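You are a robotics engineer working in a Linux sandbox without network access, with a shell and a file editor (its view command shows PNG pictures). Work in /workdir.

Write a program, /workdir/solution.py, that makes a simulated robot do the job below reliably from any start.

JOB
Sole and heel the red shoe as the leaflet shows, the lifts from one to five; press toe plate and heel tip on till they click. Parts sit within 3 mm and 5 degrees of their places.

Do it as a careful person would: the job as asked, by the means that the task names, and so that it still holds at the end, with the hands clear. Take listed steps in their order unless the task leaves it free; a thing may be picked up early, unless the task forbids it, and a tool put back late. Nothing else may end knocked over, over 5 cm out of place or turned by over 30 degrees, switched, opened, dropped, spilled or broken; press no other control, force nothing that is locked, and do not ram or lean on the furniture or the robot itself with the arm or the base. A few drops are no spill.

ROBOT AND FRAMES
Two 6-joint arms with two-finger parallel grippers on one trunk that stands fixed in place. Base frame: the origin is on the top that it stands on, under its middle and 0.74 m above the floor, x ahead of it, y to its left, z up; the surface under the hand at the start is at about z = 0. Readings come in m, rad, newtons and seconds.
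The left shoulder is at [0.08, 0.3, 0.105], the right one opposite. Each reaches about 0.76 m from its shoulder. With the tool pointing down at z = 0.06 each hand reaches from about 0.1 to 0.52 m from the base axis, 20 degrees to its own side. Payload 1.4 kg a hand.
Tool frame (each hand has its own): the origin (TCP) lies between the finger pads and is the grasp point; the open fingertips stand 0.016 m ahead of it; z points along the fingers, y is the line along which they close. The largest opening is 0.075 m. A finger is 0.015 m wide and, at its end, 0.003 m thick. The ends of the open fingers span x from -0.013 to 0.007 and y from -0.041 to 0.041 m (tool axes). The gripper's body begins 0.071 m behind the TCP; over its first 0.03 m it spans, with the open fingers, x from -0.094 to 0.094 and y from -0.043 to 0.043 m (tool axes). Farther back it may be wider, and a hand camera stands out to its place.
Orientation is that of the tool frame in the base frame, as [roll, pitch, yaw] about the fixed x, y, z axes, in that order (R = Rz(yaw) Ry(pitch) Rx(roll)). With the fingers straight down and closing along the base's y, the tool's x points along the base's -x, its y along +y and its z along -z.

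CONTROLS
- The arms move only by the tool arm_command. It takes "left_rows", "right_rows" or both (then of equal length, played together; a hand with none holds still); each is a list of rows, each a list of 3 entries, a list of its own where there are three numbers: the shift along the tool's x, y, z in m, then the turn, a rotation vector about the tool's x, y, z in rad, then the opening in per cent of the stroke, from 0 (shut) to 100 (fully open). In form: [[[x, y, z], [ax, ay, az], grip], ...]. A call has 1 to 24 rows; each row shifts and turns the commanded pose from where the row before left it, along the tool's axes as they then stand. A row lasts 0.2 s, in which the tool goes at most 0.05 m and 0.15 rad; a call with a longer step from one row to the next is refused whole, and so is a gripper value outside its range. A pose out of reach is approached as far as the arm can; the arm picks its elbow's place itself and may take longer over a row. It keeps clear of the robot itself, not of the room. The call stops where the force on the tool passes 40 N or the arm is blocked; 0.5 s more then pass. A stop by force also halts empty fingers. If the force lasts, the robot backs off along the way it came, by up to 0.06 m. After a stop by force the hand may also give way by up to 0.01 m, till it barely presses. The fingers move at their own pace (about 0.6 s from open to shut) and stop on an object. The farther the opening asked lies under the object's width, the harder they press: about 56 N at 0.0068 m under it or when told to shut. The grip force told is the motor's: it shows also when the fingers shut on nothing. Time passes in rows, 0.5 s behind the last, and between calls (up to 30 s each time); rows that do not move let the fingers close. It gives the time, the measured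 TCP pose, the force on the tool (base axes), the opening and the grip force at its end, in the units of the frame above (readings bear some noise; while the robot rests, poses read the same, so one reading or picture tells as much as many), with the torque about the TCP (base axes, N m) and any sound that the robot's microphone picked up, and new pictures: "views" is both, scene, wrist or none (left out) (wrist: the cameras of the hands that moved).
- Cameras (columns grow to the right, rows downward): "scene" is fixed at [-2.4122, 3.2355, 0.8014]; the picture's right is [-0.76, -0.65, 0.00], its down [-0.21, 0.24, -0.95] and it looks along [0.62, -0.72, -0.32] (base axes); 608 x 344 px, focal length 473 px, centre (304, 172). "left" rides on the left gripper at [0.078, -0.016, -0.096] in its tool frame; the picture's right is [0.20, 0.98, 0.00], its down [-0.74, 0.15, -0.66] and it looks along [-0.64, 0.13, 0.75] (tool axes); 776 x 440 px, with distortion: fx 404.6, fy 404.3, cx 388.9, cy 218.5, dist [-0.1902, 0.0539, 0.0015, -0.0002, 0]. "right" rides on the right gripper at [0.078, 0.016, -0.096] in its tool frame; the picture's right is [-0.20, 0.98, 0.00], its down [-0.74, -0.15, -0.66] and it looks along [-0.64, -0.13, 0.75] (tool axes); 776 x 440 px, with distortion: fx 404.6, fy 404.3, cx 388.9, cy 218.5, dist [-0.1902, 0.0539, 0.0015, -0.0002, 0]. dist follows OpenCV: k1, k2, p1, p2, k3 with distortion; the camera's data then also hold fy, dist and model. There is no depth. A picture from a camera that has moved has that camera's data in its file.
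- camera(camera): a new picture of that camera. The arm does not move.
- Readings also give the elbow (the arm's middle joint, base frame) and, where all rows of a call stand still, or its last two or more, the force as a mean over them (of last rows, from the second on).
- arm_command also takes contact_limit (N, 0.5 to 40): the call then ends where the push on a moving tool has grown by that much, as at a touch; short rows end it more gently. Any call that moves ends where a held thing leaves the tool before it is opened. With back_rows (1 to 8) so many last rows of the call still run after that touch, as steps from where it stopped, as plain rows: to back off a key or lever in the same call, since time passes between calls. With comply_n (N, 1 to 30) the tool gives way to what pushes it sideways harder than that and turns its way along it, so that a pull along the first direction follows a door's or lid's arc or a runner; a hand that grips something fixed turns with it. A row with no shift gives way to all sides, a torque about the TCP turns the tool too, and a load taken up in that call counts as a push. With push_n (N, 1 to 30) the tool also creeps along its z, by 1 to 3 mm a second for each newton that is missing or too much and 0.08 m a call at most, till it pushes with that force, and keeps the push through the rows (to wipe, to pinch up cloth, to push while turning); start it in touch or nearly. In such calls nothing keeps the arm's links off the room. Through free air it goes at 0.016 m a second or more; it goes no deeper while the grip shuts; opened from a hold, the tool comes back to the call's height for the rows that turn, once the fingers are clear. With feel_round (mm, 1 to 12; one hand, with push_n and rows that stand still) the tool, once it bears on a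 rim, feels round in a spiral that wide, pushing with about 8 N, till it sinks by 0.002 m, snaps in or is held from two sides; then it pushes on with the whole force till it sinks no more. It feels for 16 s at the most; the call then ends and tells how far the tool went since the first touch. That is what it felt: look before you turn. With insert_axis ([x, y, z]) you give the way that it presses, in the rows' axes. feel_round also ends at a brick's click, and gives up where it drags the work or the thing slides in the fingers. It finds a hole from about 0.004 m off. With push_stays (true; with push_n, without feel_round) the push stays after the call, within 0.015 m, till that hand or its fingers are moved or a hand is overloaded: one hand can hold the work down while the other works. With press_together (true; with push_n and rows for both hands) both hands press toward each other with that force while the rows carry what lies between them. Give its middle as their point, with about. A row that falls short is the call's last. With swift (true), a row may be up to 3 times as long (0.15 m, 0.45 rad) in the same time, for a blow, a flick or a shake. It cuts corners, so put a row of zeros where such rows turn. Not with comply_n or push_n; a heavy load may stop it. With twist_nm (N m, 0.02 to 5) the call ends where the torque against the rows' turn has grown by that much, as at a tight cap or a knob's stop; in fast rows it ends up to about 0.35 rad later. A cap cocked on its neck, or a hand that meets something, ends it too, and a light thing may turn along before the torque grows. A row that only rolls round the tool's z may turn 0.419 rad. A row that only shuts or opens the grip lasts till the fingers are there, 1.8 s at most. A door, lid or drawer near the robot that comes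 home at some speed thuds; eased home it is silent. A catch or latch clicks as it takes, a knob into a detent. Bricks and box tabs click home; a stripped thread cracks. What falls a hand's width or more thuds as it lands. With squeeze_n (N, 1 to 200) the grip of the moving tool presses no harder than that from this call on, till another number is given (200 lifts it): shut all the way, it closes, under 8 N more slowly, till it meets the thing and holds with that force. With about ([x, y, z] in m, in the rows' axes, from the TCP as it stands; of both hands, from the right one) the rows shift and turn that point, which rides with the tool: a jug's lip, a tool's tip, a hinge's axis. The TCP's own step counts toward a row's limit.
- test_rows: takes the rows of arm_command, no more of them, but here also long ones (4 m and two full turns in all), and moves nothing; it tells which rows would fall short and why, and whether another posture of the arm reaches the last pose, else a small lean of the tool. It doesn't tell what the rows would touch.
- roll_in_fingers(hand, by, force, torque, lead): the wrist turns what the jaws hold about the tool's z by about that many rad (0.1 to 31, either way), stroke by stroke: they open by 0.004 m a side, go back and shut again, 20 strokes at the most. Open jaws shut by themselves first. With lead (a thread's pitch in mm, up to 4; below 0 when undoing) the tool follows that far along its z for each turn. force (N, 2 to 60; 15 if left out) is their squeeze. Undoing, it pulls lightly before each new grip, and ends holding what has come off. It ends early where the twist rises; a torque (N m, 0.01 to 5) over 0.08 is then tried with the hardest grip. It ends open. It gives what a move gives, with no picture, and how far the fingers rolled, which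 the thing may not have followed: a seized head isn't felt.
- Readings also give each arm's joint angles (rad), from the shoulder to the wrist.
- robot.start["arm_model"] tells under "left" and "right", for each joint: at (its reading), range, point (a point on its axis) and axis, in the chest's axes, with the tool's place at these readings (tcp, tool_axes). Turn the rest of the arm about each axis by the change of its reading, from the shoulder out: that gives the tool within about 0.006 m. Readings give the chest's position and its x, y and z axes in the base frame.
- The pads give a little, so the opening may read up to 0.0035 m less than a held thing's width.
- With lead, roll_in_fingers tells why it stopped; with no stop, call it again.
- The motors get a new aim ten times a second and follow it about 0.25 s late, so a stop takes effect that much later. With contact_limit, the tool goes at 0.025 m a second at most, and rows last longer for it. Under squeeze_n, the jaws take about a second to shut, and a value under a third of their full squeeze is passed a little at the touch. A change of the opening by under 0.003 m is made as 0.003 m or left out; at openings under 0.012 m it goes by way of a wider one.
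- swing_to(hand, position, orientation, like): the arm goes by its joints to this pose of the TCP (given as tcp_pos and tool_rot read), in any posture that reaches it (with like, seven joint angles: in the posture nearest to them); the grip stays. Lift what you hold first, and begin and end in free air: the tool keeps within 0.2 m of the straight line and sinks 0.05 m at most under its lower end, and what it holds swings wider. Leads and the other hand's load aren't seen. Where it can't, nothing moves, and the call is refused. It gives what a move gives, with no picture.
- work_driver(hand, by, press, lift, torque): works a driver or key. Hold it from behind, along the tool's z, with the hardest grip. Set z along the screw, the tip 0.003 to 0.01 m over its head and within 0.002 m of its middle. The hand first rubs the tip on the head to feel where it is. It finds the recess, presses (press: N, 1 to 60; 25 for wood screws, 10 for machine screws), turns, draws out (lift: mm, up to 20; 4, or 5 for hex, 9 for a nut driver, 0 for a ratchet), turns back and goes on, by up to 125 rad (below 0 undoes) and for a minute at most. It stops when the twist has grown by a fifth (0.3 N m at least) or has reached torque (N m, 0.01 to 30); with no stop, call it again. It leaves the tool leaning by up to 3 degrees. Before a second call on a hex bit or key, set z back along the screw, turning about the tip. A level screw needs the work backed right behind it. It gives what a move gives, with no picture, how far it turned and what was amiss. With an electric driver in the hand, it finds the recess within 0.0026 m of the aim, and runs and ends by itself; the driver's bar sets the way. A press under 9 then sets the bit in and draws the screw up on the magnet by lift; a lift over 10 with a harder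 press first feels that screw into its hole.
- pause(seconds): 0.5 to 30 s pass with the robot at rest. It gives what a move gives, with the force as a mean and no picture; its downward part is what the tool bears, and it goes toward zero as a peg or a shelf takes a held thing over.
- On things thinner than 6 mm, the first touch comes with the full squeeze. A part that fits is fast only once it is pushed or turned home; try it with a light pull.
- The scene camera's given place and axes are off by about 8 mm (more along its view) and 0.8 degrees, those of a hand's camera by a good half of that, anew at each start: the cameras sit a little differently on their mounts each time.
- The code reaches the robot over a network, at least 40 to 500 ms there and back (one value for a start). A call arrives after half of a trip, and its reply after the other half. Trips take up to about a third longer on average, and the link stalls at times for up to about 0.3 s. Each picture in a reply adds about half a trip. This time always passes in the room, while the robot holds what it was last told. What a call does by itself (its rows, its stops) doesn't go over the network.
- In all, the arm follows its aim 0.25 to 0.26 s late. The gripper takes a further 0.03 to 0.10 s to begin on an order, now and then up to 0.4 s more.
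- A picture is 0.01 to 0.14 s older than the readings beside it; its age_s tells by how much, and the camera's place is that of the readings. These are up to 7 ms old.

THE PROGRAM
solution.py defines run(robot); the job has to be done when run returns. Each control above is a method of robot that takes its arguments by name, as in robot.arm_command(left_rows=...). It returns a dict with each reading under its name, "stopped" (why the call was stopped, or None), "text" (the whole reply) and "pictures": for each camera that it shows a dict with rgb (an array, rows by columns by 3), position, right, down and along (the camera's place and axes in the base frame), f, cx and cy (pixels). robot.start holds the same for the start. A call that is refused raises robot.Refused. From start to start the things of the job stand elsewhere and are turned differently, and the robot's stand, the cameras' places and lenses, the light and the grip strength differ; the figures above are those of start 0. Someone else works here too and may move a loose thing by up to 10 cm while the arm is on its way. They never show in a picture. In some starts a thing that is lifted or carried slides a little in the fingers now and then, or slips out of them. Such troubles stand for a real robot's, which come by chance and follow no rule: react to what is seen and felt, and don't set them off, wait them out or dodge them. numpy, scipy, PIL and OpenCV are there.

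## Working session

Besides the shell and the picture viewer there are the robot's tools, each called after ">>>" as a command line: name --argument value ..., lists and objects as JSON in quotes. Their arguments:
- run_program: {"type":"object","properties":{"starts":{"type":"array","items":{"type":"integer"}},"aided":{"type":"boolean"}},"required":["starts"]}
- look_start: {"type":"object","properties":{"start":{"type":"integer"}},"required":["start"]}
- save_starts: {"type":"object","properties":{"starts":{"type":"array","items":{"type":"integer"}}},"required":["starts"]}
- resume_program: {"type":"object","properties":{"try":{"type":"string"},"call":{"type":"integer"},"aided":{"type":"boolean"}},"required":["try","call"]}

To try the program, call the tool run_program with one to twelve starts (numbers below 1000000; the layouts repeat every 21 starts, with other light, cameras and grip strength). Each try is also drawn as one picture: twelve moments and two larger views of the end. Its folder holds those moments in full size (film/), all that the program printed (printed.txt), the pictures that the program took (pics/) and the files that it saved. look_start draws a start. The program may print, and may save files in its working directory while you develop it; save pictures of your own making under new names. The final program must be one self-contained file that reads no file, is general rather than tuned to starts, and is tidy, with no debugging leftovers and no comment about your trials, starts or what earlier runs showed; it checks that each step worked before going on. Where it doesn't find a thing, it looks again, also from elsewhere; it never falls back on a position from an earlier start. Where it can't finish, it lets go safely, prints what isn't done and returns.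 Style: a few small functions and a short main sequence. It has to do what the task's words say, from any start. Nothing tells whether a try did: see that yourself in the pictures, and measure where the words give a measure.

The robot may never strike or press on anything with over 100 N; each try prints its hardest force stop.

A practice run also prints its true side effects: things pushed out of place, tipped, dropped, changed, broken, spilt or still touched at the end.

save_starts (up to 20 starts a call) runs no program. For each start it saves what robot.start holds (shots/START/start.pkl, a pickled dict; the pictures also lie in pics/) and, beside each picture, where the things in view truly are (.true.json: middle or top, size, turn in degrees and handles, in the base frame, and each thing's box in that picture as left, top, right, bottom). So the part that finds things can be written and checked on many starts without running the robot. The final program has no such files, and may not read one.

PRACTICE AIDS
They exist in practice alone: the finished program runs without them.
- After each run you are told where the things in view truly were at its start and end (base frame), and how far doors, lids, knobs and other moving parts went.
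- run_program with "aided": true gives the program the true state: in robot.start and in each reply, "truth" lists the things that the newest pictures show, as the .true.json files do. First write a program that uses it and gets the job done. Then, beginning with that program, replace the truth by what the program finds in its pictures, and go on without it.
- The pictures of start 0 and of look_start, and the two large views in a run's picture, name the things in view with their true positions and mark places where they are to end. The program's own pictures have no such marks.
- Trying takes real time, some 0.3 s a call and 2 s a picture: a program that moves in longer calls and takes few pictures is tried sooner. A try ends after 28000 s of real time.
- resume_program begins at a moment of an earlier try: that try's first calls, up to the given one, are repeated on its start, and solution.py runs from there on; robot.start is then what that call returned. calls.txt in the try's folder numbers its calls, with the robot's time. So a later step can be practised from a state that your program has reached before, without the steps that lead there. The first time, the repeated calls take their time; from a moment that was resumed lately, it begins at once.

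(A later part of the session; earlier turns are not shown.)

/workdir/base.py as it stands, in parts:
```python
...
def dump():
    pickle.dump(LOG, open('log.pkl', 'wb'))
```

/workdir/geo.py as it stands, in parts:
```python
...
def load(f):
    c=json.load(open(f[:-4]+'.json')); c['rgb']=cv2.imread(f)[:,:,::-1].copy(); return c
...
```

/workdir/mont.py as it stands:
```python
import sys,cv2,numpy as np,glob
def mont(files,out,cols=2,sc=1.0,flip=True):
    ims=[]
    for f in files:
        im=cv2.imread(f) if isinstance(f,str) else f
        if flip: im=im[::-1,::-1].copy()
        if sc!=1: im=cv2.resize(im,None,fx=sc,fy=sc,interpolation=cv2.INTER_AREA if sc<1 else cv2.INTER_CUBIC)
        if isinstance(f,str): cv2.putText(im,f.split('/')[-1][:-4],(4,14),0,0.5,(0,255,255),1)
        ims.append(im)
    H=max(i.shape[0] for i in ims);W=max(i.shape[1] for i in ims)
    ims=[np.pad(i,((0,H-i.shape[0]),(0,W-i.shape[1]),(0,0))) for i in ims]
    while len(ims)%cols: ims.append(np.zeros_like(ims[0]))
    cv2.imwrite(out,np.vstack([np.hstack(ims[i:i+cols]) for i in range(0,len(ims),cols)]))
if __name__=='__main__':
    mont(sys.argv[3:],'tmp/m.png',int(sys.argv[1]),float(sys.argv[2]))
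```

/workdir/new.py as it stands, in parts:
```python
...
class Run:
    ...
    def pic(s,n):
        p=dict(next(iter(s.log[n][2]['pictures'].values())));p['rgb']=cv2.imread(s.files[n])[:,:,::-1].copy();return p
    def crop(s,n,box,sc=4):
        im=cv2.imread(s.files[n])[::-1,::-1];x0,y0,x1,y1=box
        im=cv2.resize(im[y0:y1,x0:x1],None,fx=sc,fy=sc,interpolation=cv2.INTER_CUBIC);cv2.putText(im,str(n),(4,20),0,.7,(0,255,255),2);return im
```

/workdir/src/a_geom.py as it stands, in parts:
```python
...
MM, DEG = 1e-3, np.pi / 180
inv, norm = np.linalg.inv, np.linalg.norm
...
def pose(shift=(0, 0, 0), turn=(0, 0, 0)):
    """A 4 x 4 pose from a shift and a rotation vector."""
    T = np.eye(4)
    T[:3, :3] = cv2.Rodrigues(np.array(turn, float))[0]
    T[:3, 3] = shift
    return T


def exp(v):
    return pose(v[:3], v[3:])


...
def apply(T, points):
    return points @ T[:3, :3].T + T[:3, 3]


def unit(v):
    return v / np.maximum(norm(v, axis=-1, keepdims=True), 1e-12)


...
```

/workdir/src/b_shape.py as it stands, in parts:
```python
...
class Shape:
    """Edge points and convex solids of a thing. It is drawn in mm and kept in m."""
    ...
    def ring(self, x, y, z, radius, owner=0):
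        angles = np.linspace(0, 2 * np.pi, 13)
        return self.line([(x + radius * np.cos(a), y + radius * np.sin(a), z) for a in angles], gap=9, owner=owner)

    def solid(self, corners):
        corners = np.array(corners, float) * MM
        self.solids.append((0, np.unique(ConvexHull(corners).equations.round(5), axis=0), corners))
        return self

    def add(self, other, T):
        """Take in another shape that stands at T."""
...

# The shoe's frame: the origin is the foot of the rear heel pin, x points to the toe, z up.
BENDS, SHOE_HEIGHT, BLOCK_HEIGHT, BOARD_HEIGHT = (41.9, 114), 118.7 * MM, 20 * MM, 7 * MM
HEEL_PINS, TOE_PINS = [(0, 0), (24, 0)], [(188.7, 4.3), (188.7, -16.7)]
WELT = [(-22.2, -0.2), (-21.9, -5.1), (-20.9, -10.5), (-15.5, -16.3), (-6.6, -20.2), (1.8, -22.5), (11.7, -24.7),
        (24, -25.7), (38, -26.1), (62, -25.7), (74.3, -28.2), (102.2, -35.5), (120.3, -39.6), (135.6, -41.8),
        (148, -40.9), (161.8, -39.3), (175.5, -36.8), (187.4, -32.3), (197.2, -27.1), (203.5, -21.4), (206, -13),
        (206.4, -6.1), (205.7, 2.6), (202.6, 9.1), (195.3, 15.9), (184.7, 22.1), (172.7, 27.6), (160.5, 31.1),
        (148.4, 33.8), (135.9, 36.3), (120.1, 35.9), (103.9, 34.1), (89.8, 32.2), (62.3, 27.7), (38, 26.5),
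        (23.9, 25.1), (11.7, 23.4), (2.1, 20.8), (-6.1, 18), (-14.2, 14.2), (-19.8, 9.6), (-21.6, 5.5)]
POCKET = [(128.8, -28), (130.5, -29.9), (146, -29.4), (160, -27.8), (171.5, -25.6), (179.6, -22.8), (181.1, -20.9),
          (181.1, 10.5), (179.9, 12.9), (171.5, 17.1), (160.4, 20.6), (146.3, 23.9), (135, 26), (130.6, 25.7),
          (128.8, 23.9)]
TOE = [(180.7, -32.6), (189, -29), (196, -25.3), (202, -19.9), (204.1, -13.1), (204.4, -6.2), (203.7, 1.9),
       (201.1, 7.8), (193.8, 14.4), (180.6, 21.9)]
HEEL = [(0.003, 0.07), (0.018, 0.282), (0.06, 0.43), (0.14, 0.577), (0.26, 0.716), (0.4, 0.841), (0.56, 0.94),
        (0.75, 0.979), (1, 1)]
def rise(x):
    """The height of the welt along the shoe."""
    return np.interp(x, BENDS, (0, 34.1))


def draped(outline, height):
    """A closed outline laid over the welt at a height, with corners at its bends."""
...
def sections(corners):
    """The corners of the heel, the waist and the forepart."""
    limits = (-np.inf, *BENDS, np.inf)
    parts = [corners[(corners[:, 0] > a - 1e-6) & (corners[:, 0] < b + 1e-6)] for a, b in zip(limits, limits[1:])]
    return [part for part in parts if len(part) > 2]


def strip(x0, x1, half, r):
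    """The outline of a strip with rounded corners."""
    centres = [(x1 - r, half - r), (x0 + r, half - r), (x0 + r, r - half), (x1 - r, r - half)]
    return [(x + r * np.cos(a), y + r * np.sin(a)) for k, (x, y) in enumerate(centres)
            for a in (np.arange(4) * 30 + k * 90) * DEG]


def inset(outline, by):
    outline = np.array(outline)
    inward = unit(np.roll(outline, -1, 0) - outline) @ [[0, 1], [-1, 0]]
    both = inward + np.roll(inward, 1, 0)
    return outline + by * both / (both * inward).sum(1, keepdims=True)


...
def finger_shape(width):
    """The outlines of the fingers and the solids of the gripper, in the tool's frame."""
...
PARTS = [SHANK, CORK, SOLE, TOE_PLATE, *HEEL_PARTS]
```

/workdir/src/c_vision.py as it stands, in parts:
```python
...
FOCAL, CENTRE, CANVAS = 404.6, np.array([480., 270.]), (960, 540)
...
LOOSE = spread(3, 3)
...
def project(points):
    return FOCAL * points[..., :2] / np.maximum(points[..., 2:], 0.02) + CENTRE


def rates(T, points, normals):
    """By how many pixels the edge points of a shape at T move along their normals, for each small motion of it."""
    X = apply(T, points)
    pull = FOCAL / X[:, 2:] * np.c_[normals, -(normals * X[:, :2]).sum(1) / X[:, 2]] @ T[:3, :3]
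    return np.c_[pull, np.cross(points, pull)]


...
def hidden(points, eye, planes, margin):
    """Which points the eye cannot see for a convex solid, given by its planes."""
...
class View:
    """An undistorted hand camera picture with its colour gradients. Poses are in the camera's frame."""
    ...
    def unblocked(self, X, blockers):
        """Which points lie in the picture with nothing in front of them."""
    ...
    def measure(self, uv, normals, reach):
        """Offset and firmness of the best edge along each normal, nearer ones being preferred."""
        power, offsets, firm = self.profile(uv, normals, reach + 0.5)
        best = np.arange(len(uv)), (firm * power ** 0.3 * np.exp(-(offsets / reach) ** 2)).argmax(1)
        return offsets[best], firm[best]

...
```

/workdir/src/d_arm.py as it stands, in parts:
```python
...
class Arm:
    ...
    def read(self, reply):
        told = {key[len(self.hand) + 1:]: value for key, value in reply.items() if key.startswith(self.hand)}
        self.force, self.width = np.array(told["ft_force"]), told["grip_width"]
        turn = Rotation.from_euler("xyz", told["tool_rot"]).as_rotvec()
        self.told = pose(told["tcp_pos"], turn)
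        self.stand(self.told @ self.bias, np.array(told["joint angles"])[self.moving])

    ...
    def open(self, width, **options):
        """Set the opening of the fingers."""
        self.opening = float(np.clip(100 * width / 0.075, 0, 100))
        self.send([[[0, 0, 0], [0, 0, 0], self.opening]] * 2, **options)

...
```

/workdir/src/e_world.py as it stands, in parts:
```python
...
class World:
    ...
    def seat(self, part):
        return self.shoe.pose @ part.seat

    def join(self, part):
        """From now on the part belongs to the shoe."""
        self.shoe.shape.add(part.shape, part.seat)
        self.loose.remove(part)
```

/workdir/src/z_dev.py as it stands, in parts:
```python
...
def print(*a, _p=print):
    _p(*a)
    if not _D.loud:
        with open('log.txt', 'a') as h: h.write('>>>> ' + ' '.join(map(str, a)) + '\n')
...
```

```bash
cd /workdir; mkdir -p tmp; cat > bun.py <<'EOF'
"""bundle refit of model numbers. python bun.py"""
from new import *
import re
src=open('src/b_shape.py').read()
head=src[:src.index("# The shoe's frame")]
TH={};SIG={}
def par(name,v,s):
    if name not in TH: TH[name]=float(v);SIG[name]=s
    return TH[name]
def arr(name,A,s): return [tuple(par(f'{name}{i}{"xy"[j]}',v,s if np.isscalar(s) else s[j]) for j,v in enumerate(p)) for i,p in enumerate(A)]
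W0,P0,T0,H0,TP0=WELT,POCKET,TOE,HEEL,TOE_PINS
COUNTS=[];K=[0]
def line(self,corners,wall=0,radius=0.,gap=2.,owner=0):
    corners=np.array(corners,float)*MM;d=np.diff(corners,axis=0)
    if K[0]==len(COUNTS): COUNTS.append(np.maximum(1,np.rint(norm(d,axis=1)/MM/gap)).astype(int))
    n=COUNTS[K[0]];K[0]+=1;i=np.repeat(np.arange(len(n)),n);t=np.concatenate([(np.arange(k)+.5)/k for k in n])
    self.points=np.r_[self.points,corners[i]+t[:,None]*d[i]];self.tangents=np.r_[self.tangents,unit(d)[i]]
    self.walls=np.r_[self.walls,wall*unit(np.cross(d,[0,0,1]))[i]];self.radii=np.r_[self.radii,[radius*MM]*len(i)];self.owners=np.r_[self.owners,[owner]*len(i)]
    return self
class S2(Shape): pass
S2.line=line
def build(solids=True):
    global BENDS,rise
    K[0]=0
    BENDS=(par('b0',41.9,1),par('b1',114,1));R=par('rise',34.1,1);rise=lambda x:np.interp(x,BENDS,(0,R))
    Wl,Pk,To,Tp=arr('W',W0,1),arr('P',P0,1),arr('T',T0,1),arr('TP',TP0,1)
    He=arr('H',H0[:-1],(.01,.02))+[(1,par('Hend',1,.02))]
    sol=(lambda s,c:s.solid(c)) if solids else (lambda s,c:s)
    s,welt=S2(),draped(Wl,0)
    s.line(welt).line(welt-(0,0,par('welt',2.8,.5)),wall=1);dep=par('dep',3.7,.5)
    for h in np.add(strip(par('g0',15.1,1),par('g1',123.8,1),par('gh',8.85,.5),par('gr',4.8,1)),(0,par('gy',0,.5))),Pk: s.line(draped(h,0)).line(draped(h,-dep),wall=-1)
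    for (pins,foot,top,radius),side in product([(HEEL_PINS,4,36,par('pr',1.97,.3)),(Tp,37,41,par('tr',1.6,.3))],(1,-1)):
        for x,y in pins: s.line([(x,y,foot),(x,y,top)],radius=radius*side,owner=1)
    for x,y in product((par('sx0',4,2),par('sx1',110.1,2)),(par('sy0',-32.4,2),par('sy1',29.8,2))): s.ring(x,y,par('sz',-106.6,2),par('sr',4.95,.3),owner=2)
    for top in sections(welt-(0,0,1)): sol(s,np.r_[top,np.c_[top[:,:2],np.interp(top[:,0],(80,150,208),(-62,-15,12))]])
    sol(s,[(30+20*np.cos(a),20*np.sin(a),z) for a,z in product(range(6),(-60,-103))])
    out={'shoe':s}
    def part(outline,thick,holes,floor,r):
        s,top=S2(),draped(outline,floor+thick);s.line(top).line(top-(0,0,thick),wall=1)
        for x,y in holes: s.ring(x,y,rise(x)+floor+thick,r)
        for c in sections(top): sol(s,np.r_[c,c-(0,0,thick)])
        return s
    def heel(n,back,half):
        back,half,front=par(f'back{n}',back,1),par(f'half{n}',half,1),par('front',38,1)+par(f'front{n}',0,.1)
        side=np.array(He)*(front-back,half)+(back,0);return np.r_[side*(1,-1),side[::-1]]+(0,par('hy',0,.5))
    out[0]=part(strip(par('s0',16.1,1),par('s1',123.1,1),par('sh',8.03,.5),par('srr',3.9,1)),par('st',3.3,.5),HEEL_PINS[1:],-dep,par('r0',2.2,.4))
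    out[1]=part(inset(Pk,par('ci',1.05,.4)),par('ct',3.7,.5),[],-dep,0)
    st=par('sot',4.9,.5)
    out[2]=part(inset(Wl,par('si',0,.4)),st,HEEL_PINS+Tp,par('sof',0,.2),par('r2',2.2,.4))
    out[3]=part(To,par('tt',3.9,.5),Tp,par('tf',5,.5),par('r3',2.2,.4))
    for n,(b,h) in enumerate([(-22.6,25.3),(-21.5,24.25),(-20,22.95),(-19,21.8),(-17.7,20.6)]):
        out[4+n]=part(heel(n,b,h),par('lt',5.8,.4),HEEL_PINS,par('lf',5,.5)+n*par('lp',6,.2),par('rl',2.2,.4))
    out[9]=part(heel(5,-16.3,19.1),par('ht',6.3,.6),[],par('hf',35,.7),0)
    return out
SH=build();NAMES=list(TH);TH0=dict(TH);NP=len(NAMES)
obs=[o for f in sorted(glob.glob('tmp/obs_*.pkl')) for o in pickle.load(open(f,'rb'))]
runs={r:Run(r) for r in {o['run'] for o in obs}}
# thin out: drop pictures taken from nearly the same place with the same bodies
keep=[]
for o in obs:
    o['bodies']=[[b[0],b[1] if b[0]=='shoe' else b[1]@inv(PARTS[b[0]].seat),b[3]<0] for b in o['bodies'] if (b[0]=='shoe' and b[3]>.45) or (b[0]!='shoe' and norm(b[1][:3,3])<.23 and not(b[0]==9 and b[3]<0))]
    if not o['bodies']: continue
    if keep and keep[-1]['run']==o['run'] and [b[0] for b in keep[-1]['bodies']]==[b[0] for b in o['bodies']] and norm(keep[-1]['eye'][:3,3]-o['eye'][:3,3])<.012: continue
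    if o['run'].startswith('011'): o['bodies']=[b for b in o['bodies'] if b[0]!='shoe' or 3 not in o['seated']]
    if o['run']=='016_start3': o['bodies']=[b for b in o['bodies'] if b[0]!='shoe' or not (0 in o['seated'] and 2 not in o['seated'])]
    if o['run']=='016_start2' and o['n']>200: continue
    if o['bodies']: keep.append(o)
obs=keep;print(len(obs),'pictures',NP,'params')
rn=sorted(runs);OFF=np.zeros((len(rn),10,4));LEN=np.zeros((len(rn),2,4))
def offT(r,k):
    c=PARTS[k].seat[:3,3];x,y,z,a=OFF[r,k];return pose(c+(x,y,z))@pose(turn=(0,0,a))@pose(-c)
def lens(uv,l):
    x=(uv-CENTRE)/FOCAL;r2=(x**2).sum(1,keepdims=True);J=np.stack([x*FOCAL,x*r2*FOCAL,np.tile([1.,0],(len(x),1)),np.tile([0,1.],(len(x),1))],-1)
    return uv+J@l,J
LS=np.array([.004,.004,1,1])*float(sys.argv[2]) if len(sys.argv)>2 else np.array([1e-6]*4)
for it in range(int(sys.argv[1])):
    SH=build();D={k:np.zeros((len(s.points),4,NP),np.float32) for k,s in SH.items()}
    for j,nm in enumerate(NAMES):
        TH[nm]+=1e-4;S=build(False);TH[nm]-=1e-4
        for k in SH: D[k][:,:3,j]=(S[k].points-SH[k].points)/1e-4;D[k][:,3,j]=(S[k].radii-SH[k].radii)/1e-4
    N=NP+OFF.size+LEN.size
    hold=1/np.r_[[SIG[n] for n in NAMES],np.tile([.4e-3,.4e-3,.1e-3,.5*DEG],OFF.size//4),np.tile(LS,LEN.size//4)]**2
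    H=np.diag(hold);g=-hold*np.r_[[TH[n]-TH0[n] for n in NAMES],OFF.ravel(),LEN.ravel()];back=[];stat=[]
    for o in obs:
        r=rn.index(o['run']);v=View(runs[o['run']].pic(o['n']));hand=int(o['hand']=='right')
        items=[]
        for b in o['bodies']:
            ks=['shoe']+o['seated'] if b[0]=='shoe' else [b[0]];s=Shape()
            for k in ks: s.add(SH[k],offT(r,k) if b[0]=='shoe' and k!='shoe' else np.eye(4))
            items.append((b,ks,s))
        for b,ks,s in items:
            v.blockers=[(finger_shape(o['width']),inv(o['mount']))]+[(s2,b2[1]) for b2,_,s2 in items if b2 is not b and (b2[2] or (b2[0]=='shoe' and not b[2]))]
            T=b[1];eye=inv(T)[:3,3];sight=unit(eye-s.points);side=unit(np.cross(s.tangents,sight));P=s.points+s.radii[:,None]*side;X=apply(T,P)
            seen=v.unblocked(X,[])&((s.walls*sight).sum(1)>=.2*norm(s.walls,axis=1))
            for owner,planes,_ in s.solids:
                k=seen&(s.owners!=owner);seen[k]=~hidden(P[k],eye,planes,.2*MM)
            if seen.sum()<40: continue
            al=project(X+1e-4*s.tangents@T[:3,:3].T)-project(X);n=unit(al[seen]@[[0,1],[-1,0]]);uv,JL=lens(project(X[seen]),LEN[r,hand])
            d,firm=v.measure(uv,n,2);Jp=rates(T,P[seen],n);w=.5*firm/(1+(d/.6)**2)
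            J=np.zeros((seen.sum(),N),np.float32);DD=np.concatenate([D[k] for k in ks])[seen]
            J[:,:NP]=np.einsum('ni,nij->nj',Jp[:,:3],DD[:,:3])+(Jp[:,:3]*side[seen]).sum(1)[:,None]*DD[:,3]
            who=np.concatenate([[-1 if k=='shoe' or b[0]!='shoe' else k]*len(SH[k].points) for k in ks])[seen]
            for k in set(who)-{-1}:
                m=who==k;c=NP+(r*10+k)*4;J[m,c:c+3]=Jp[m,:3];J[m,c+3]=np.cross(P[seen][m]-PARTS[k].seat[:3,3],Jp[m,:3])[:,2]
            c=NP+OFF.size+(r*2+hand)*4;J[:,c:c+4]=np.einsum('ni,nij->nj',n,JL)
            A=Jp.T*w@Jp+np.diag(1/LOOSE**2);Bm=(Jp.T*w)@J;gp=Jp.T@(w*d);Ai=inv(A)
            H+=(J.T*w.astype(np.float32))@J-Bm.T@Ai@Bm;g+=J.T@(w*d)-Bm.T@Ai@gp;back.append((b,Ai@gp,Ai@Bm));stat.append(((firm*np.exp(-(d/1.2)**2)).mean(),np.sqrt((w*d*d).sum()/w.sum())))
    C=inv(H);st=C@g*(1 if it<2 else 1.5)
    for j,nm in enumerate(NAMES): TH[nm]+=st[j]
    OFF+=st[NP:NP+OFF.size].reshape(OFF.shape);LEN+=st[NP+OFF.size:].reshape(LEN.shape)
    for b,a,M in back: b[1]=b[1]@exp(a-M@st)
    print(it,np.mean(stat,0),np.abs(st[:NP]).max(),flush=True)
sd=np.sqrt(np.diag(C))
print(' '.join(f'{n}={TH[n]:.2f}({TH[n]-TH0[n]:+.2f})' for n in NAMES if not re.match(r'[WPTH]\d',n)))
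for key,A,f in ('W',W0,1),('P',P0,1),('T',T0,1),('H',H0[:-1],3): print(key,[(round(TH[f'{key}{i}x'],f),round(TH[f'{key}{i}y'],f)) for i in range(len(A))])
print(rn);print((OFF/[MM,MM,MM,DEG]).round(2).reshape(len(rn),-1));print(LEN.round(4).reshape(len(rn),-1))
pickle.dump(TH,open('tmp/TH.pkl','wb'))
EOF
sed -i 's/round(TH\[f.{key}{i}x.\],f)/float(round(TH[f"{key}{i}x"],f))/; s/round(TH\[f.{key}{i}y.\],f)/float(round(TH[f"{key}{i}y"],f))/' bun.py
export OMP_NUM_THREADS=1; (timeout 560 python bun.py 8 > tmp/bun0.txt 2>&1) & (timeout 560 python bun.py 8 1 > tmp/bun1.txt 2>&1); wait; cat tmp/bun0.txt; echo; cat tmp/bun1.txt
```

```text
352 pictures 214 params
0 [0.789 0.317] 0.7394042342374159
1 [0.81  0.276] 0.4984745706663631
2 [0.817 0.265] 0.6026827638607173
3 [0.823 0.258] 0.4616571782386321
4 [0.824 0.255] 0.3470945583698617
5 [0.823 0.253] 0.22224358394999405
6 [0.826 0.251] 0.14454493156726217
7 [0.826 0.251] 0.10280226785314578
b0=41.90(+0.00) b1=114.00(+0.00) rise=34.13(+0.03) TP0x=189.03(+0.33) TP0y=4.72(+0.42) TP1x=188.97(+0.27) TP1y=-16.36(+0.34) Hend=1.00(+0.00) welt=3.58(+0.78) dep=3.80(+0.10) g0=14.92(-0.18) g1=123.84(+0.04) gh=8.76(-0.09) gr=4.66(-0.14) gy=0.33(+0.33) pr=1.94(-0.03) tr=1.44(-0.16) sx0=4.07(+0.07) sx1=110.05(-0.05) sy0=-32.58(-0.18) sy1=29.33(-0.47) sz=-106.49(+0.11) sr=4.95(-0.00) s0=16.09(-0.01) s1=122.75(-0.35) sh=7.87(-0.16) srr=3.76(-0.14) st=3.45(+0.15) r0=2.54(+0.34) ci=1.23(+0.18) ct=3.65(-0.05) sot=4.85(-0.05) si=-0.43(-0.43) sof=0.29(+0.29) r2=2.50(+0.30) tt=4.08(+0.18) tf=5.31(+0.31) r3=2.14(-0.06) back0=-23.01(-0.41) half0=25.03(-0.27) front=37.98(-0.02) front0=-0.04(-0.04) hy=-0.05(-0.05) lt=5.87(+0.07) lf=5.47(+0.47) lp=5.98(-0.02) rl=2.43(+0.23) back1=-21.64(-0.14) half1=23.74(-0.51) front1=-0.10(-0.10) back2=-20.60(-0.60) half2=22.54(-0.41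) front2=0.03(+0.03) back3=-19.43(-0.43) half3=21.72(-0.08) front3=0.05(+0.05) back4=-18.05(-0.35) half4=20.38(-0.22) front4=0.05(+0.05) back5=-17.20(-0.90) half5=19.23(+0.13) front5=0.01(+0.01) ht=6.32(+0.02) hf=35.45(+0.45)
W [(-22.3, -0.5), (-21.9, -5.3), (-21.0, -10.0), (-15.6, -15.2), (-7.1, -18.9), (1.8, -21.4), (11.5, -23.5), (23.7, -24.5), (38.5, -25.1), (62.5, -24.9), (74.8, -27.5), (102.0, -34.7), (120.9, -39.0), (135.8, -41.2), (148.1, -40.3), (161.9, -38.8), (174.1, -36.5), (187.7, -31.5), (197.3, -26.5), (202.8, -21.4), (205.6, -15.7), (206.4, -6.4), (205.5, 3.2), (202.4, 9.3), (195.8, 15.7), (184.6, 22.1), (172.9, 27.5), (160.6, 31.1), (148.5, 33.9), (135.7, 36.3), (120.4, 35.9), (104.1, 34.1), (89.5, 32.2), (62.3, 27.7), (38.1, 26.6), (23.7, 25.3), (11.5, 23.5), (1.9, 20.9), (-6.4, 18.0), (-14.0, 14.4), (-19.1, 10.4), (-21.4, 6.5)]
P [(128.7, -26.6), (131.8, -29.6), (145.8, -29.0), (160.0, -27.4), (170.8, -25.5), (179.3, -22.6), (181.3, -20.6), (181.3, 10.5), (180.0, 13.1), (171.0, 17.4), (160.4, 20.7), (146.4, 24.0), (134.7, 26.2), (131.0, 25.7), (128.8, 23.5)]
T [(181.0, -32.1), (189.5, -28.6), (196.6, -24.7), (201.4, -20.3), (204.0, -15.3), (204.8, -6.1), (203.9, 2.9), (201.3, 8.3), (194.2, 14.9), (181.0, 22.4)]
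H [(0.007, 0.057), (0.019, 0.274), (0.06, 0.421), (0.138, 0.568), (0.252, 0.709), (0.396, 0.838), (0.538, 0.937), (0.747, 0.984)]
['011_start0', '016_start2', '016_start3']
[[-0.04 -0.21  0.    0.14  0.    0.    0.    0.    0.02  0.1  -0.01 -0.1   0.    0.    0.    0.    0.    0.    0.    0.    0.    0.    0.    0.    0.    0.    0.    0.    0.    0.    0.    0.
   0.    0.    0.    0.    0.    0.    0.    0.  ]
 [-0.   -0.09  0.02 -0.18  0.05 -0.49 -0.03 -0.13 -0.37 -0.56  0.    0.08  0.    0.    0.    0.    0.    0.    0.    0.    0.    0.    0.    0.    0.    0.    0.    0.    0.    0.    0.    0.
   0.    0.    0.    0.    0.    0.    0.    0.  ]
 [ 0.    0.    0.    0.    0.    0.    0.    0.   -0.08  0.    0.08 -0.07  0.08 -0.55  0.01  0.05 -0.03  0.22 -0.09 -0.07 -0.12  0.89  0.11 -0.26 -0.3   0.21  0.04 -0.48 -0.5   0.09 -0.01 -0.21
   0.4  -0.22 -0.05 -0.75 -0.01  0.08  0.01 -0.42]]
[[-0.  0.  0.  0. -0. -0. -0. -0.]
 [-0.  0. -0. -0.  0. -0.  0. -0.]
 [ 0. -0. -0. -0.  0. -0. -0.  0.]]

352 pictures 214 params
0 [0.789 0.317] 0.7345258514525391
1 [0.81  0.275] 0.5036706933021081
2 [0.817 0.265] 0.6256735903693948
3 [0.823 0.257] 0.4489302458533355
4 [0.824 0.255] 0.32830975719254485
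5 [0.823 0.253] 0.21438888646787846
6 [0.826 0.252] 0.14101925338192364
7 [0.826 0.251] 0.1565142683674259
b0=41.90(+0.00) b1=114.00(+0.00) rise=34.13(+0.03) TP0x=189.04(+0.34) TP0y=4.73(+0.43) TP1x=188.99(+0.29) TP1y=-16.37(+0.33) Hend=1.01(+0.01) welt=3.56(+0.76) dep=3.80(+0.10) g0=14.90(-0.20) g1=123.84(+0.04) gh=8.76(-0.09) gr=4.67(-0.13) gy=0.33(+0.33) pr=1.94(-0.03) tr=1.45(-0.15) sx0=4.03(+0.03) sx1=110.08(-0.02) sy0=-32.63(-0.23) sy1=29.33(-0.47) sz=-106.54(+0.06) sr=4.95(-0.00) s0=16.08(-0.02) s1=122.77(-0.33) sh=7.87(-0.16) srr=3.77(-0.13) st=3.44(+0.14) r0=2.54(+0.34) ci=1.24(+0.19) ct=3.65(-0.05) sot=4.86(-0.04) si=-0.43(-0.43) sof=0.29(+0.29) r2=2.50(+0.30) tt=4.08(+0.18) tf=5.29(+0.29) r3=2.14(-0.06) back0=-23.01(-0.41) half0=25.03(-0.27) front=37.98(-0.02) front0=-0.05(-0.05) hy=-0.04(-0.04) lt=5.85(+0.05) lf=5.54(+0.54) lp=5.96(-0.04) rl=2.43(+0.23) back1=-21.66(-0.16) half1=23.78(-0.47) front1=-0.10(-0.10) back2=-20.60(-0.60) half2=22.63(-0.32) front2=0.04(+0.04) back3=-19.42(-0.42) half3=21.72(-0.08) front3=0.05(+0.05) back4=-18.04(-0.34) half4=20.38(-0.22) front4=0.05(+0.05) back5=-17.19(-0.89) half5=19.22(+0.12) front5=0.01(+0.01) ht=6.32(+0.02) hf=35.44(+0.44)
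W [(-22.3, -0.4), (-21.9, -5.4), (-21.0, -10.0), (-15.6, -15.2), (-7.1, -18.9), (1.8, -21.4), (11.5, -23.5), (23.6, -24.6), (38.5, -25.1), (62.5, -24.9), (74.9, -27.5), (102.0, -34.7), (120.9, -39.0), (135.8, -41.2), (148.1, -40.4), (161.9, -38.8), (174.1, -36.5), (187.8, -31.5), (197.3, -26.5), (202.9, -21.4), (205.7, -15.7), (206.4, -6.4), (205.5, 3.2), (202.4, 9.3), (195.8, 15.7), (184.6, 22.1), (172.9, 27.5), (160.6, 31.1), (148.5, 33.9), (135.7, 36.3), (120.4, 35.9), (104.1, 34.1), (89.5, 32.2), (62.3, 27.7), (38.1, 26.6), (23.7, 25.3), (11.5, 23.5), (1.9, 20.9), (-6.4, 18.0), (-14.0, 14.4), (-19.1, 10.4), (-21.4, 6.5)]
P [(128.7, -26.7), (131.8, -29.6), (145.8, -29.0), (160.0, -27.4), (170.8, -25.5), (179.3, -22.6), (181.3, -20.6), (181.3, 10.5), (180.0, 13.1), (171.0, 17.4), (160.4, 20.7), (146.4, 24.0), (134.8, 26.2), (131.0, 25.7), (128.8, 23.5)]
T [(181.0, -32.1), (189.5, -28.6), (196.6, -24.7), (201.4, -20.4), (204.1, -15.3), (204.8, -6.1), (204.0, 2.9), (201.3, 8.3), (194.2, 14.9), (181.0, 22.4)]
H [(0.007, 0.057), (0.019, 0.274), (0.06, 0.421), (0.138, 0.568), (0.252, 0.709), (0.396, 0.838), (0.538, 0.937), (0.747, 0.984)]
['011_start0', '016_start2', '016_start3']
[[-0.06 -0.21  0.    0.13  0.    0.    0.    0.    0.01  0.13 -0.02 -0.12  0.    0.    0.    0.    0.    0.    0.    0.    0.    0.    0.    0.    0.    0.    0.    0.    0.    0.    0.    0.
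   0.    0.    0.    0.    0.    0.    0.    0.  ]
 [-0.03 -0.1   0.02 -0.18  0.05 -0.49 -0.03 -0.12 -0.38 -0.56  0.01  0.08  0.    0.    0.    0.    0.    0.    0.    0.    0.    0.    0.    0.    0.    0.    0.    0.    0.    0.    0.    0.
   0.    0.    0.    0.    0.    0.    0.    0.  ]
 [ 0.    0.    0.    0.    0.    0.    0.    0.   -0.09  0.01  0.07 -0.07  0.06 -0.53  0.01  0.06 -0.03  0.21 -0.13 -0.08 -0.13  0.75  0.2  -0.35 -0.37  0.04  0.02 -0.4  -0.47  0.11 -0.02 -0.2
   0.44 -0.2  -0.05 -0.76  0.03  0.09  0.01 -0.42]]
[[-0.003  0.001  0.142  0.674 -0.002 -0.001 -0.262 -0.078]
 [-0.002  0.002 -0.387 -0.834  0.002 -0.002  0.328 -0.472]
 [ 0.001 -0.    -0.262 -1.481  0.    -0.002 -0.136  0.331]]
```

```bash
cd /workdir; python - <<'EOF'
s=open('bun.py').read()
s=s.replace("rise=lambda x:np.interp(x,BENDS,(0,R))","rise=lambda x:np.interp(x,BENDS,(0,R));import new;new.BENDS=BENDS;new.rise=rise")
s=s.replace("out[2]=part(inset(Wl,par('si',0,.4)),","out[2]=part(inset(Wl,par('si',0,.4))+np.array(arr('D',np.zeros((len(Wl),2)),OWN)),")
s=s.replace("TH={};SIG={}","TH={};SIG={};OWN=float(sys.argv[3])")
s=s.replace("[WPTH]","[WPTHD]").replace("for key,A,f in ('W',W0,1),","for key,A,f in ('D',W0,1),('W',W0,1),")
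s=s.replace("print(rn);print((OFF","print((OFF[1:]").replace(".reshape(len(rn),-1));print(LEN.round(4).reshape(len(rn),-1))",".reshape(2,-1))")
s=s.replace("open('tmp/TH.pkl','wb')","open(f'tmp/TH{OWN}.pkl','wb')")
open('bun.py','w').write(s)
EOF
export OMP_NUM_THREADS=1; (timeout 570 python bun.py 12 1e-4 0.001 > tmp/bun0.txt 2>&1) & (timeout 570 python bun.py 12 1e-4 .5 > tmp/bun1.txt 2>&1); wait; tail -n +12 tmp/bun0.txt | grep -v '^D'; echo; tail -n +12 tmp/bun1.txt
```

```text
10 [0.826 0.249] 0.09532025516139467
11 [0.826 0.249] 0.0939899065960903
b0=42.15(+0.25) b1=114.00(+0.00) rise=33.88(-0.22) TP0x=189.21(+0.51) TP0y=4.73(+0.43) TP1x=189.14(+0.44) TP1y=-16.38(+0.32) Hend=1.00(+0.00) welt=3.84(+1.04) dep=3.80(+0.10) g0=15.02(-0.08) g1=123.93(+0.13) gh=8.79(-0.06) gr=4.64(-0.16) gy=0.19(+0.19) pr=1.95(-0.02) tr=1.42(-0.18) sx0=3.90(-0.10) sx1=110.08(-0.02) sy0=-32.53(-0.13) sy1=29.46(-0.34) sz=-106.84(-0.24) sr=4.96(+0.01) s0=16.10(+0.00) s1=122.81(-0.29) sh=7.86(-0.17) srr=3.76(-0.14) st=3.42(+0.12) r0=2.54(+0.34) ci=1.22(+0.17) ct=3.65(-0.05) sot=4.87(-0.03) si=-0.54(-0.54) sof=0.16(+0.16) r2=2.50(+0.30) tt=4.08(+0.18) tf=5.19(+0.19) r3=2.14(-0.06) back0=-23.03(-0.43) half0=25.03(-0.27) front=37.98(-0.02) front0=-0.04(-0.04) hy=-0.06(-0.06) lt=5.88(+0.08) lf=5.14(+0.14) lp=6.03(+0.03) rl=2.43(+0.23) back1=-21.69(-0.19) half1=23.76(-0.49) front1=-0.07(-0.07) back2=-20.53(-0.53) half2=22.45(-0.50) front2=-0.01(-0.01) back3=-19.42(-0.42) half3=21.69(-0.11) front3=0.05(+0.05) back4=-18.05(-0.35) half4=20.36(-0.24) front4=0.05(+0.05) back5=-17.23(-0.93) half5=19.23(+0.13) front5=0.01(+0.01) ht=6.33(+0.03) hf=35.35(+0.35)
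W [(-22.2, -0.6), (-21.8, -5.3), (-20.9, -10.0), (-15.7, -15.0), (-7.1, -18.8), (1.9, -21.3), (11.5, -23.4), (23.7, -24.4), (38.4, -25.0), (62.4, -24.7), (74.8, -27.3), (102.1, -34.5), (121.0, -38.9), (136.0, -41.1), (148.0, -40.3), (161.9, -38.7), (174.2, -36.4), (187.9, -31.4), (197.3, -26.5), (202.9, -21.5), (205.7, -15.9), (206.5, -6.4), (205.6, 3.1), (202.5, 9.2), (195.9, 15.7), (184.6, 22.1), (173.0, 27.5), (160.6, 31.1), (148.5, 33.9), (135.7, 36.3), (120.5, 35.9), (104.0, 34.1), (89.5, 32.1), (62.5, 27.7), (38.2, 26.5), (23.7, 25.2), (11.5, 23.4), (1.9, 20.8), (-6.4, 17.9), (-14.0, 14.3), (-19.0, 10.4), (-21.3, 6.5)]
P [(128.8, -26.8), (131.8, -29.7), (145.8, -29.2), (160.0, -27.6), (170.8, -25.6), (179.4, -22.7), (181.4, -20.7), (181.4, 10.6), (180.0, 13.1), (171.0, 17.4), (160.4, 20.7), (146.4, 24.0), (134.8, 26.2), (131.1, 25.6), (128.9, 23.4)]
T [(181.1, -32.1), (189.6, -28.6), (196.7, -24.7), (201.5, -20.4), (204.2, -15.4), (205.0, -6.1), (204.1, 2.9), (201.4, 8.3), (194.3, 15.0), (181.2, 22.4)]
H [(0.007, 0.058), (0.019, 0.274), (0.06, 0.421), (0.137, 0.568), (0.252, 0.708), (0.396, 0.838), (0.538, 0.937), (0.747, 0.984)]
[[ 0.04 -0.12  0.03 -0.13  0.05 -0.49 -0.03 -0.15 -0.39 -0.55 -0.01  0.08  0.    0.    0.    0.    0.    0.    0.    0.    0.    0.    0.    0.    0.    0.    0.    0.    0.    0.    0.    0.
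   0.    0.    0.    0.    0.    0.    0.    0.  ]
 [ 0.    0.    0.    0.    0.    0.    0.    0.   -0.09  0.01  0.06 -0.07  0.11 -0.53  0.01  0.09 -0.09  0.32  0.01 -0.2  -0.09  1.09 -0.01 -0.27 -0.2   0.49 -0.   -0.25 -0.44  0.1   0.03 -0.26
   0.5  -0.24 -0.02 -0.75  0.07  0.09  0.01 -0.46]]

10 [0.826 0.249] 0.07549911876874435
11 [0.827 0.249] 0.21574998122185413
b0=42.15(+0.25) b1=114.00(-0.00) rise=33.86(-0.24) TP0x=189.22(+0.52) TP0y=4.71(+0.41) TP1x=189.13(+0.43) TP1y=-16.38(+0.32) Hend=1.00(+0.00) welt=3.80(+1.00) dep=3.80(+0.10) g0=15.05(-0.05) g1=123.87(+0.07) gh=8.79(-0.06) gr=4.64(-0.16) gy=0.22(+0.22) pr=1.95(-0.02) tr=1.39(-0.21) sx0=3.92(-0.08) sx1=110.02(-0.08) sy0=-32.55(-0.15) sy1=29.39(-0.41) sz=-106.75(-0.15) sr=4.96(+0.01) s0=16.11(+0.01) s1=122.76(-0.34) sh=7.86(-0.17) srr=3.76(-0.14) st=3.44(+0.14) r0=2.54(+0.34) ci=1.22(+0.17) ct=3.65(-0.05) sot=4.87(-0.03) si=-0.48(-0.48) sof=0.19(+0.19) r2=2.50(+0.30) tt=4.08(+0.18) tf=5.19(+0.19) r3=2.14(-0.06) back0=-23.03(-0.43) half0=25.04(-0.26) front=37.98(-0.02) front0=-0.03(-0.03) hy=-0.06(-0.06) lt=5.88(+0.08) lf=5.16(+0.16) lp=6.02(+0.02) rl=2.43(+0.23) back1=-21.73(-0.23) half1=23.78(-0.47) front1=-0.05(-0.05) back2=-20.53(-0.53) half2=22.56(-0.39) front2=-0.02(-0.02) back3=-19.41(-0.41) half3=21.69(-0.11) front3=0.05(+0.05) back4=-18.03(-0.33) half4=20.35(-0.25) front4=0.04(+0.04) back5=-17.16(-0.86) half5=19.21(+0.11) front5=0.01(+0.01) ht=6.33(+0.03) hf=35.38(+0.38)
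D [(-0.2, -0.0), (-0.1, -0.1), (-0.2, -0.2), (0.1, -0.1), (-0.3, 0.0), (-0.1, -0.1), (-0.3, -0.0), (-0.0, -0.1), (0.0, 0.0), (0.2, -0.1), (0.1, -0.0), (-0.1, -0.0), (0.1, 0.1), (-0.0, 0.1), (0.0, 0.1), (0.0, 0.1), (-0.1, 0.1), (-0.0, 0.2), (-0.1, 0.2), (-0.1, -0.0), (0.1, -0.4), (0.2, -0.1), (0.1, 0.1), (-0.0, -0.1), (-0.1, -0.2), (-0.1, -0.1), (0.0, -0.1), (0.0, 0.0), (0.0, -0.0), (-0.0, -0.0), (0.1, -0.0), (0.0, -0.1), (-0.1, -0.0), (0.0, -0.0), (0.0, 0.0), (-0.0, 0.1), (-0.1, 0.0), (-0.1, 0.0), (-0.1, 0.1), (-0.0, 0.1), (0.1, 0.2), (-0.2, 0.2)]
W [(-22.1, -0.6), (-21.7, -5.5), (-20.6, -10.1), (-15.7, -15.1), (-7.0, -18.8), (1.9, -21.2), (11.6, -23.4), (23.7, -24.4), (38.4, -25.1), (62.3, -24.7), (74.8, -27.3), (102.1, -34.5), (120.9, -39.0), (135.9, -41.2), (148.0, -40.4), (161.9, -38.8), (174.3, -36.6), (187.9, -31.6), (197.4, -26.7), (202.9, -21.6), (205.7, -15.7), (206.4, -6.4), (205.5, 3.1), (202.5, 9.4), (195.9, 15.7), (184.6, 22.2), (173.0, 27.6), (160.6, 31.2), (148.5, 33.9), (135.7, 36.4), (120.4, 36.0), (104.0, 34.2), (89.5, 32.2), (62.5, 27.8), (38.2, 26.5), (23.7, 25.1), (11.5, 23.4), (1.9, 20.8), (-6.3, 17.9), (-13.9, 14.3), (-19.0, 10.3), (-21.2, 6.5)]
P [(128.7, -26.8), (131.7, -29.8), (145.8, -29.2), (160.0, -27.6), (170.8, -25.7), (179.4, -22.8), (181.3, -20.7), (181.4, 10.6), (180.1, 13.1), (171.0, 17.4), (160.4, 20.7), (146.4, 24.0), (134.7, 26.2), (131.0, 25.7), (128.9, 23.4)]
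T [(181.1, -32.1), (189.6, -28.6), (196.7, -24.7), (201.5, -20.4), (204.2, -15.4), (204.9, -6.1), (204.1, 2.9), (201.4, 8.3), (194.3, 14.9), (181.2, 22.4)]
H [(0.007, 0.058), (0.019, 0.274), (0.061, 0.423), (0.138, 0.569), (0.252, 0.708), (0.396, 0.837), (0.538, 0.937), (0.747, 0.984)]
[[ 0.04 -0.13  0.03 -0.14  0.05 -0.49 -0.04 -0.17 -0.38 -0.59 -0.    0.01  0.    0.    0.    0.    0.    0.    0.    0.    0.    0.    0.    0.    0.    0.    0.    0.    0.    0.    0.    0.
   0.    0.    0.    0.    0.    0.    0.    0.  ]
 [ 0.    0.    0.    0.    0.    0.    0.    0.   -0.09 -0.02  0.06 -0.14  0.06 -0.68  0.01  0.06 -0.09  0.35 -0.04 -0.24  0.05  1.03  0.06 -0.21 -0.32  0.26  0.01 -0.39 -0.45  0.11  0.03 -0.31
   0.44 -0.22 -0.03 -0.83  0.02  0.06  0.01 -0.52]]
```

```bash
cd /workdir; ls -l --time-style=full-iso runs/016_start*/printed.txt runs/016_start*/solution.py | cut -c30-; awk '/pick left shank/{f=1} /fit_part cork/{f=0} f' runs/016_start3/log.txt | cut -c1-200; cat > tmp/c.py <<'EOF'
from new import *
r=Run('016_start3');ns=[n for n in r.files if 50<n<66];print(ns)
ims=[r.crop(n,(200,100,640,360),1.7) for n in ns[-4:]]
cv2.imwrite('tmp/m.png',np.vstack([np.hstack(ims[:2]),np.hstack(ims[2:])]))
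EOF
cp tmp/c.py c.py; python c.py
```

```text
1 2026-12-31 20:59:53.010339530 +0000 runs/016_start2/printed.txt
5 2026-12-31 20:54:31.647100704 +0000 runs/016_start2/solution.py
7 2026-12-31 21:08:41.994358864 +0000 runs/016_start3/printed.txt
5 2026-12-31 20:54:31.576176108 +0000 runs/016_start3/solution.py
[31 56s] pick left shank 
[34 59s]   look l shank:0.88/0.9 sole:0.79/0.6 loc [ 0.  -0.2 -0.1] F [-4.8 -3.5 -1.9] 
[36 60s]   look l shank:0.92/0.9 sole:0.81/0.6 loc [-0.1 -0.3 -0.1] F [-0.2  0.   1.7] 
[39 63s]   look l shank:0.90/0.9 sole:0.82/0.6 loc [ 0.2 -0.6  0.1] F [1.8 1.4 0.8] 
[41 64s]   look l shank:0.90/0.9 sole:0.82/0.5 loc [ 0.1 -0.6  0.1] F [0.5 0.4 1.6] 
[43 65s]   look l shank:0.89/0.9 sole:0.82/0.5 loc [-0.1 -0.  -0.1] F [-0.3  0.8  0.8] 
[46 67s]   held 0.90/0.6 moved [ 0.1  0.3  1.8 -0.  -1.5  0.3] w 0.0147
[46 67s]   look l sole:0.82/0.5 loc [-0.2  0.2  0. ] F [-0.5 -0.3 -1.6] 
[46 67s] insert shank
[48 72s]   look l shoe:0.86/0.3 loc [ 0.   0.3 -0. ] F [-4.2  0.  -3.4]  seat [-1.1  0.6 64.5  0.1  0.1 -0.2] T[ 0.6 -1.4 63.3] yaw -1 tilt 1
[50 74s]   look l shoe:0.83/0.3 loc [-0.1  0.1 -0.2] F [ 3.1 -0.5  2.1]  seat [ 0.3 -1.9 46.6 -0.7  0.1 -0.3] T[ 0.6 -3.4 45.3] yaw -1 tilt 2
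[52 75s]   look l shoe:0.84/0.3 loc [-0.1 -0.  -0.3] F [ 3.6 -0.2  2.5]  seat [ 0.8 -1.4 43.9 -0.2 -0.2  0. ] T[ 1.6 -2.4 42.3] yaw 0 tilt 1
[54 76s]   look l shoe:0.83/0.3 loc [-0.   0.1 -0.1] F [-3.3  0.4 -2.6]  seat [ 0.2 -0.4 44.5 -0.3 -0.2  0. ] T[ 1.6 -2.4 43.3] yaw 0 tilt 1
[56 78s]   look l shoe:0.78/0.3 loc [-0.1 -0.1 -0.3] F [ 3.5 -0.2  1.4]  seat [ 0.2  0.3 37.6 -0.2  0.  -0.2] T[ 0.6 -1.4 35.3] yaw 0 tilt 2
[57 78s]   look l shoe:0.80/0.3 loc [-0.1  0.  -0.3] F [ 3.5 -0.2  1.4]  seat [ 0.1  0.3 37.6 -0.4  0.  -0.2] T[ 0.6 -1.4 35.3] yaw 0 tilt 2
[59 81s]   held 0.79/0.6 moved [ 0.1 -0.2 -0.4  0.2  0.3 -0.1] w 0.0147
[59 81s]   look l shoe:0.77/0.3 loc [ 0.1  0.2 -0.2] F [ 3.7 -0.5  2.7]  seat [ 0.4 -0.7  8.2 -0.   0.3 -0.1] T[ 0.6 -1.4  6.3] yaw 0 tilt 2
[60 83s]    !! stopped in row 5 (left hand): the force on the tool changed by as much as w []
[61 83s]   look l shoe:0.81/0.3 loc [ 0.1  0.2 -0.2] F [-4.2  0.  -1.7]  seat [ 0.1 -0.8  6.8 -0.  -0.4  0. ] T[ 0.6 -1.4  5.3] yaw 0 tilt 1
[61 83s] let_go left
[63 86s] inspect shank
[65 88s]   inspected shank True 0.80/0.9 [-0.4 -2.   2.3 -7.5 -0.1 -2. ] [-0.4 -0.4  2.3] yaw -5 tilt 14
[52, 54, 56, 57, 59, 61, 65]
```

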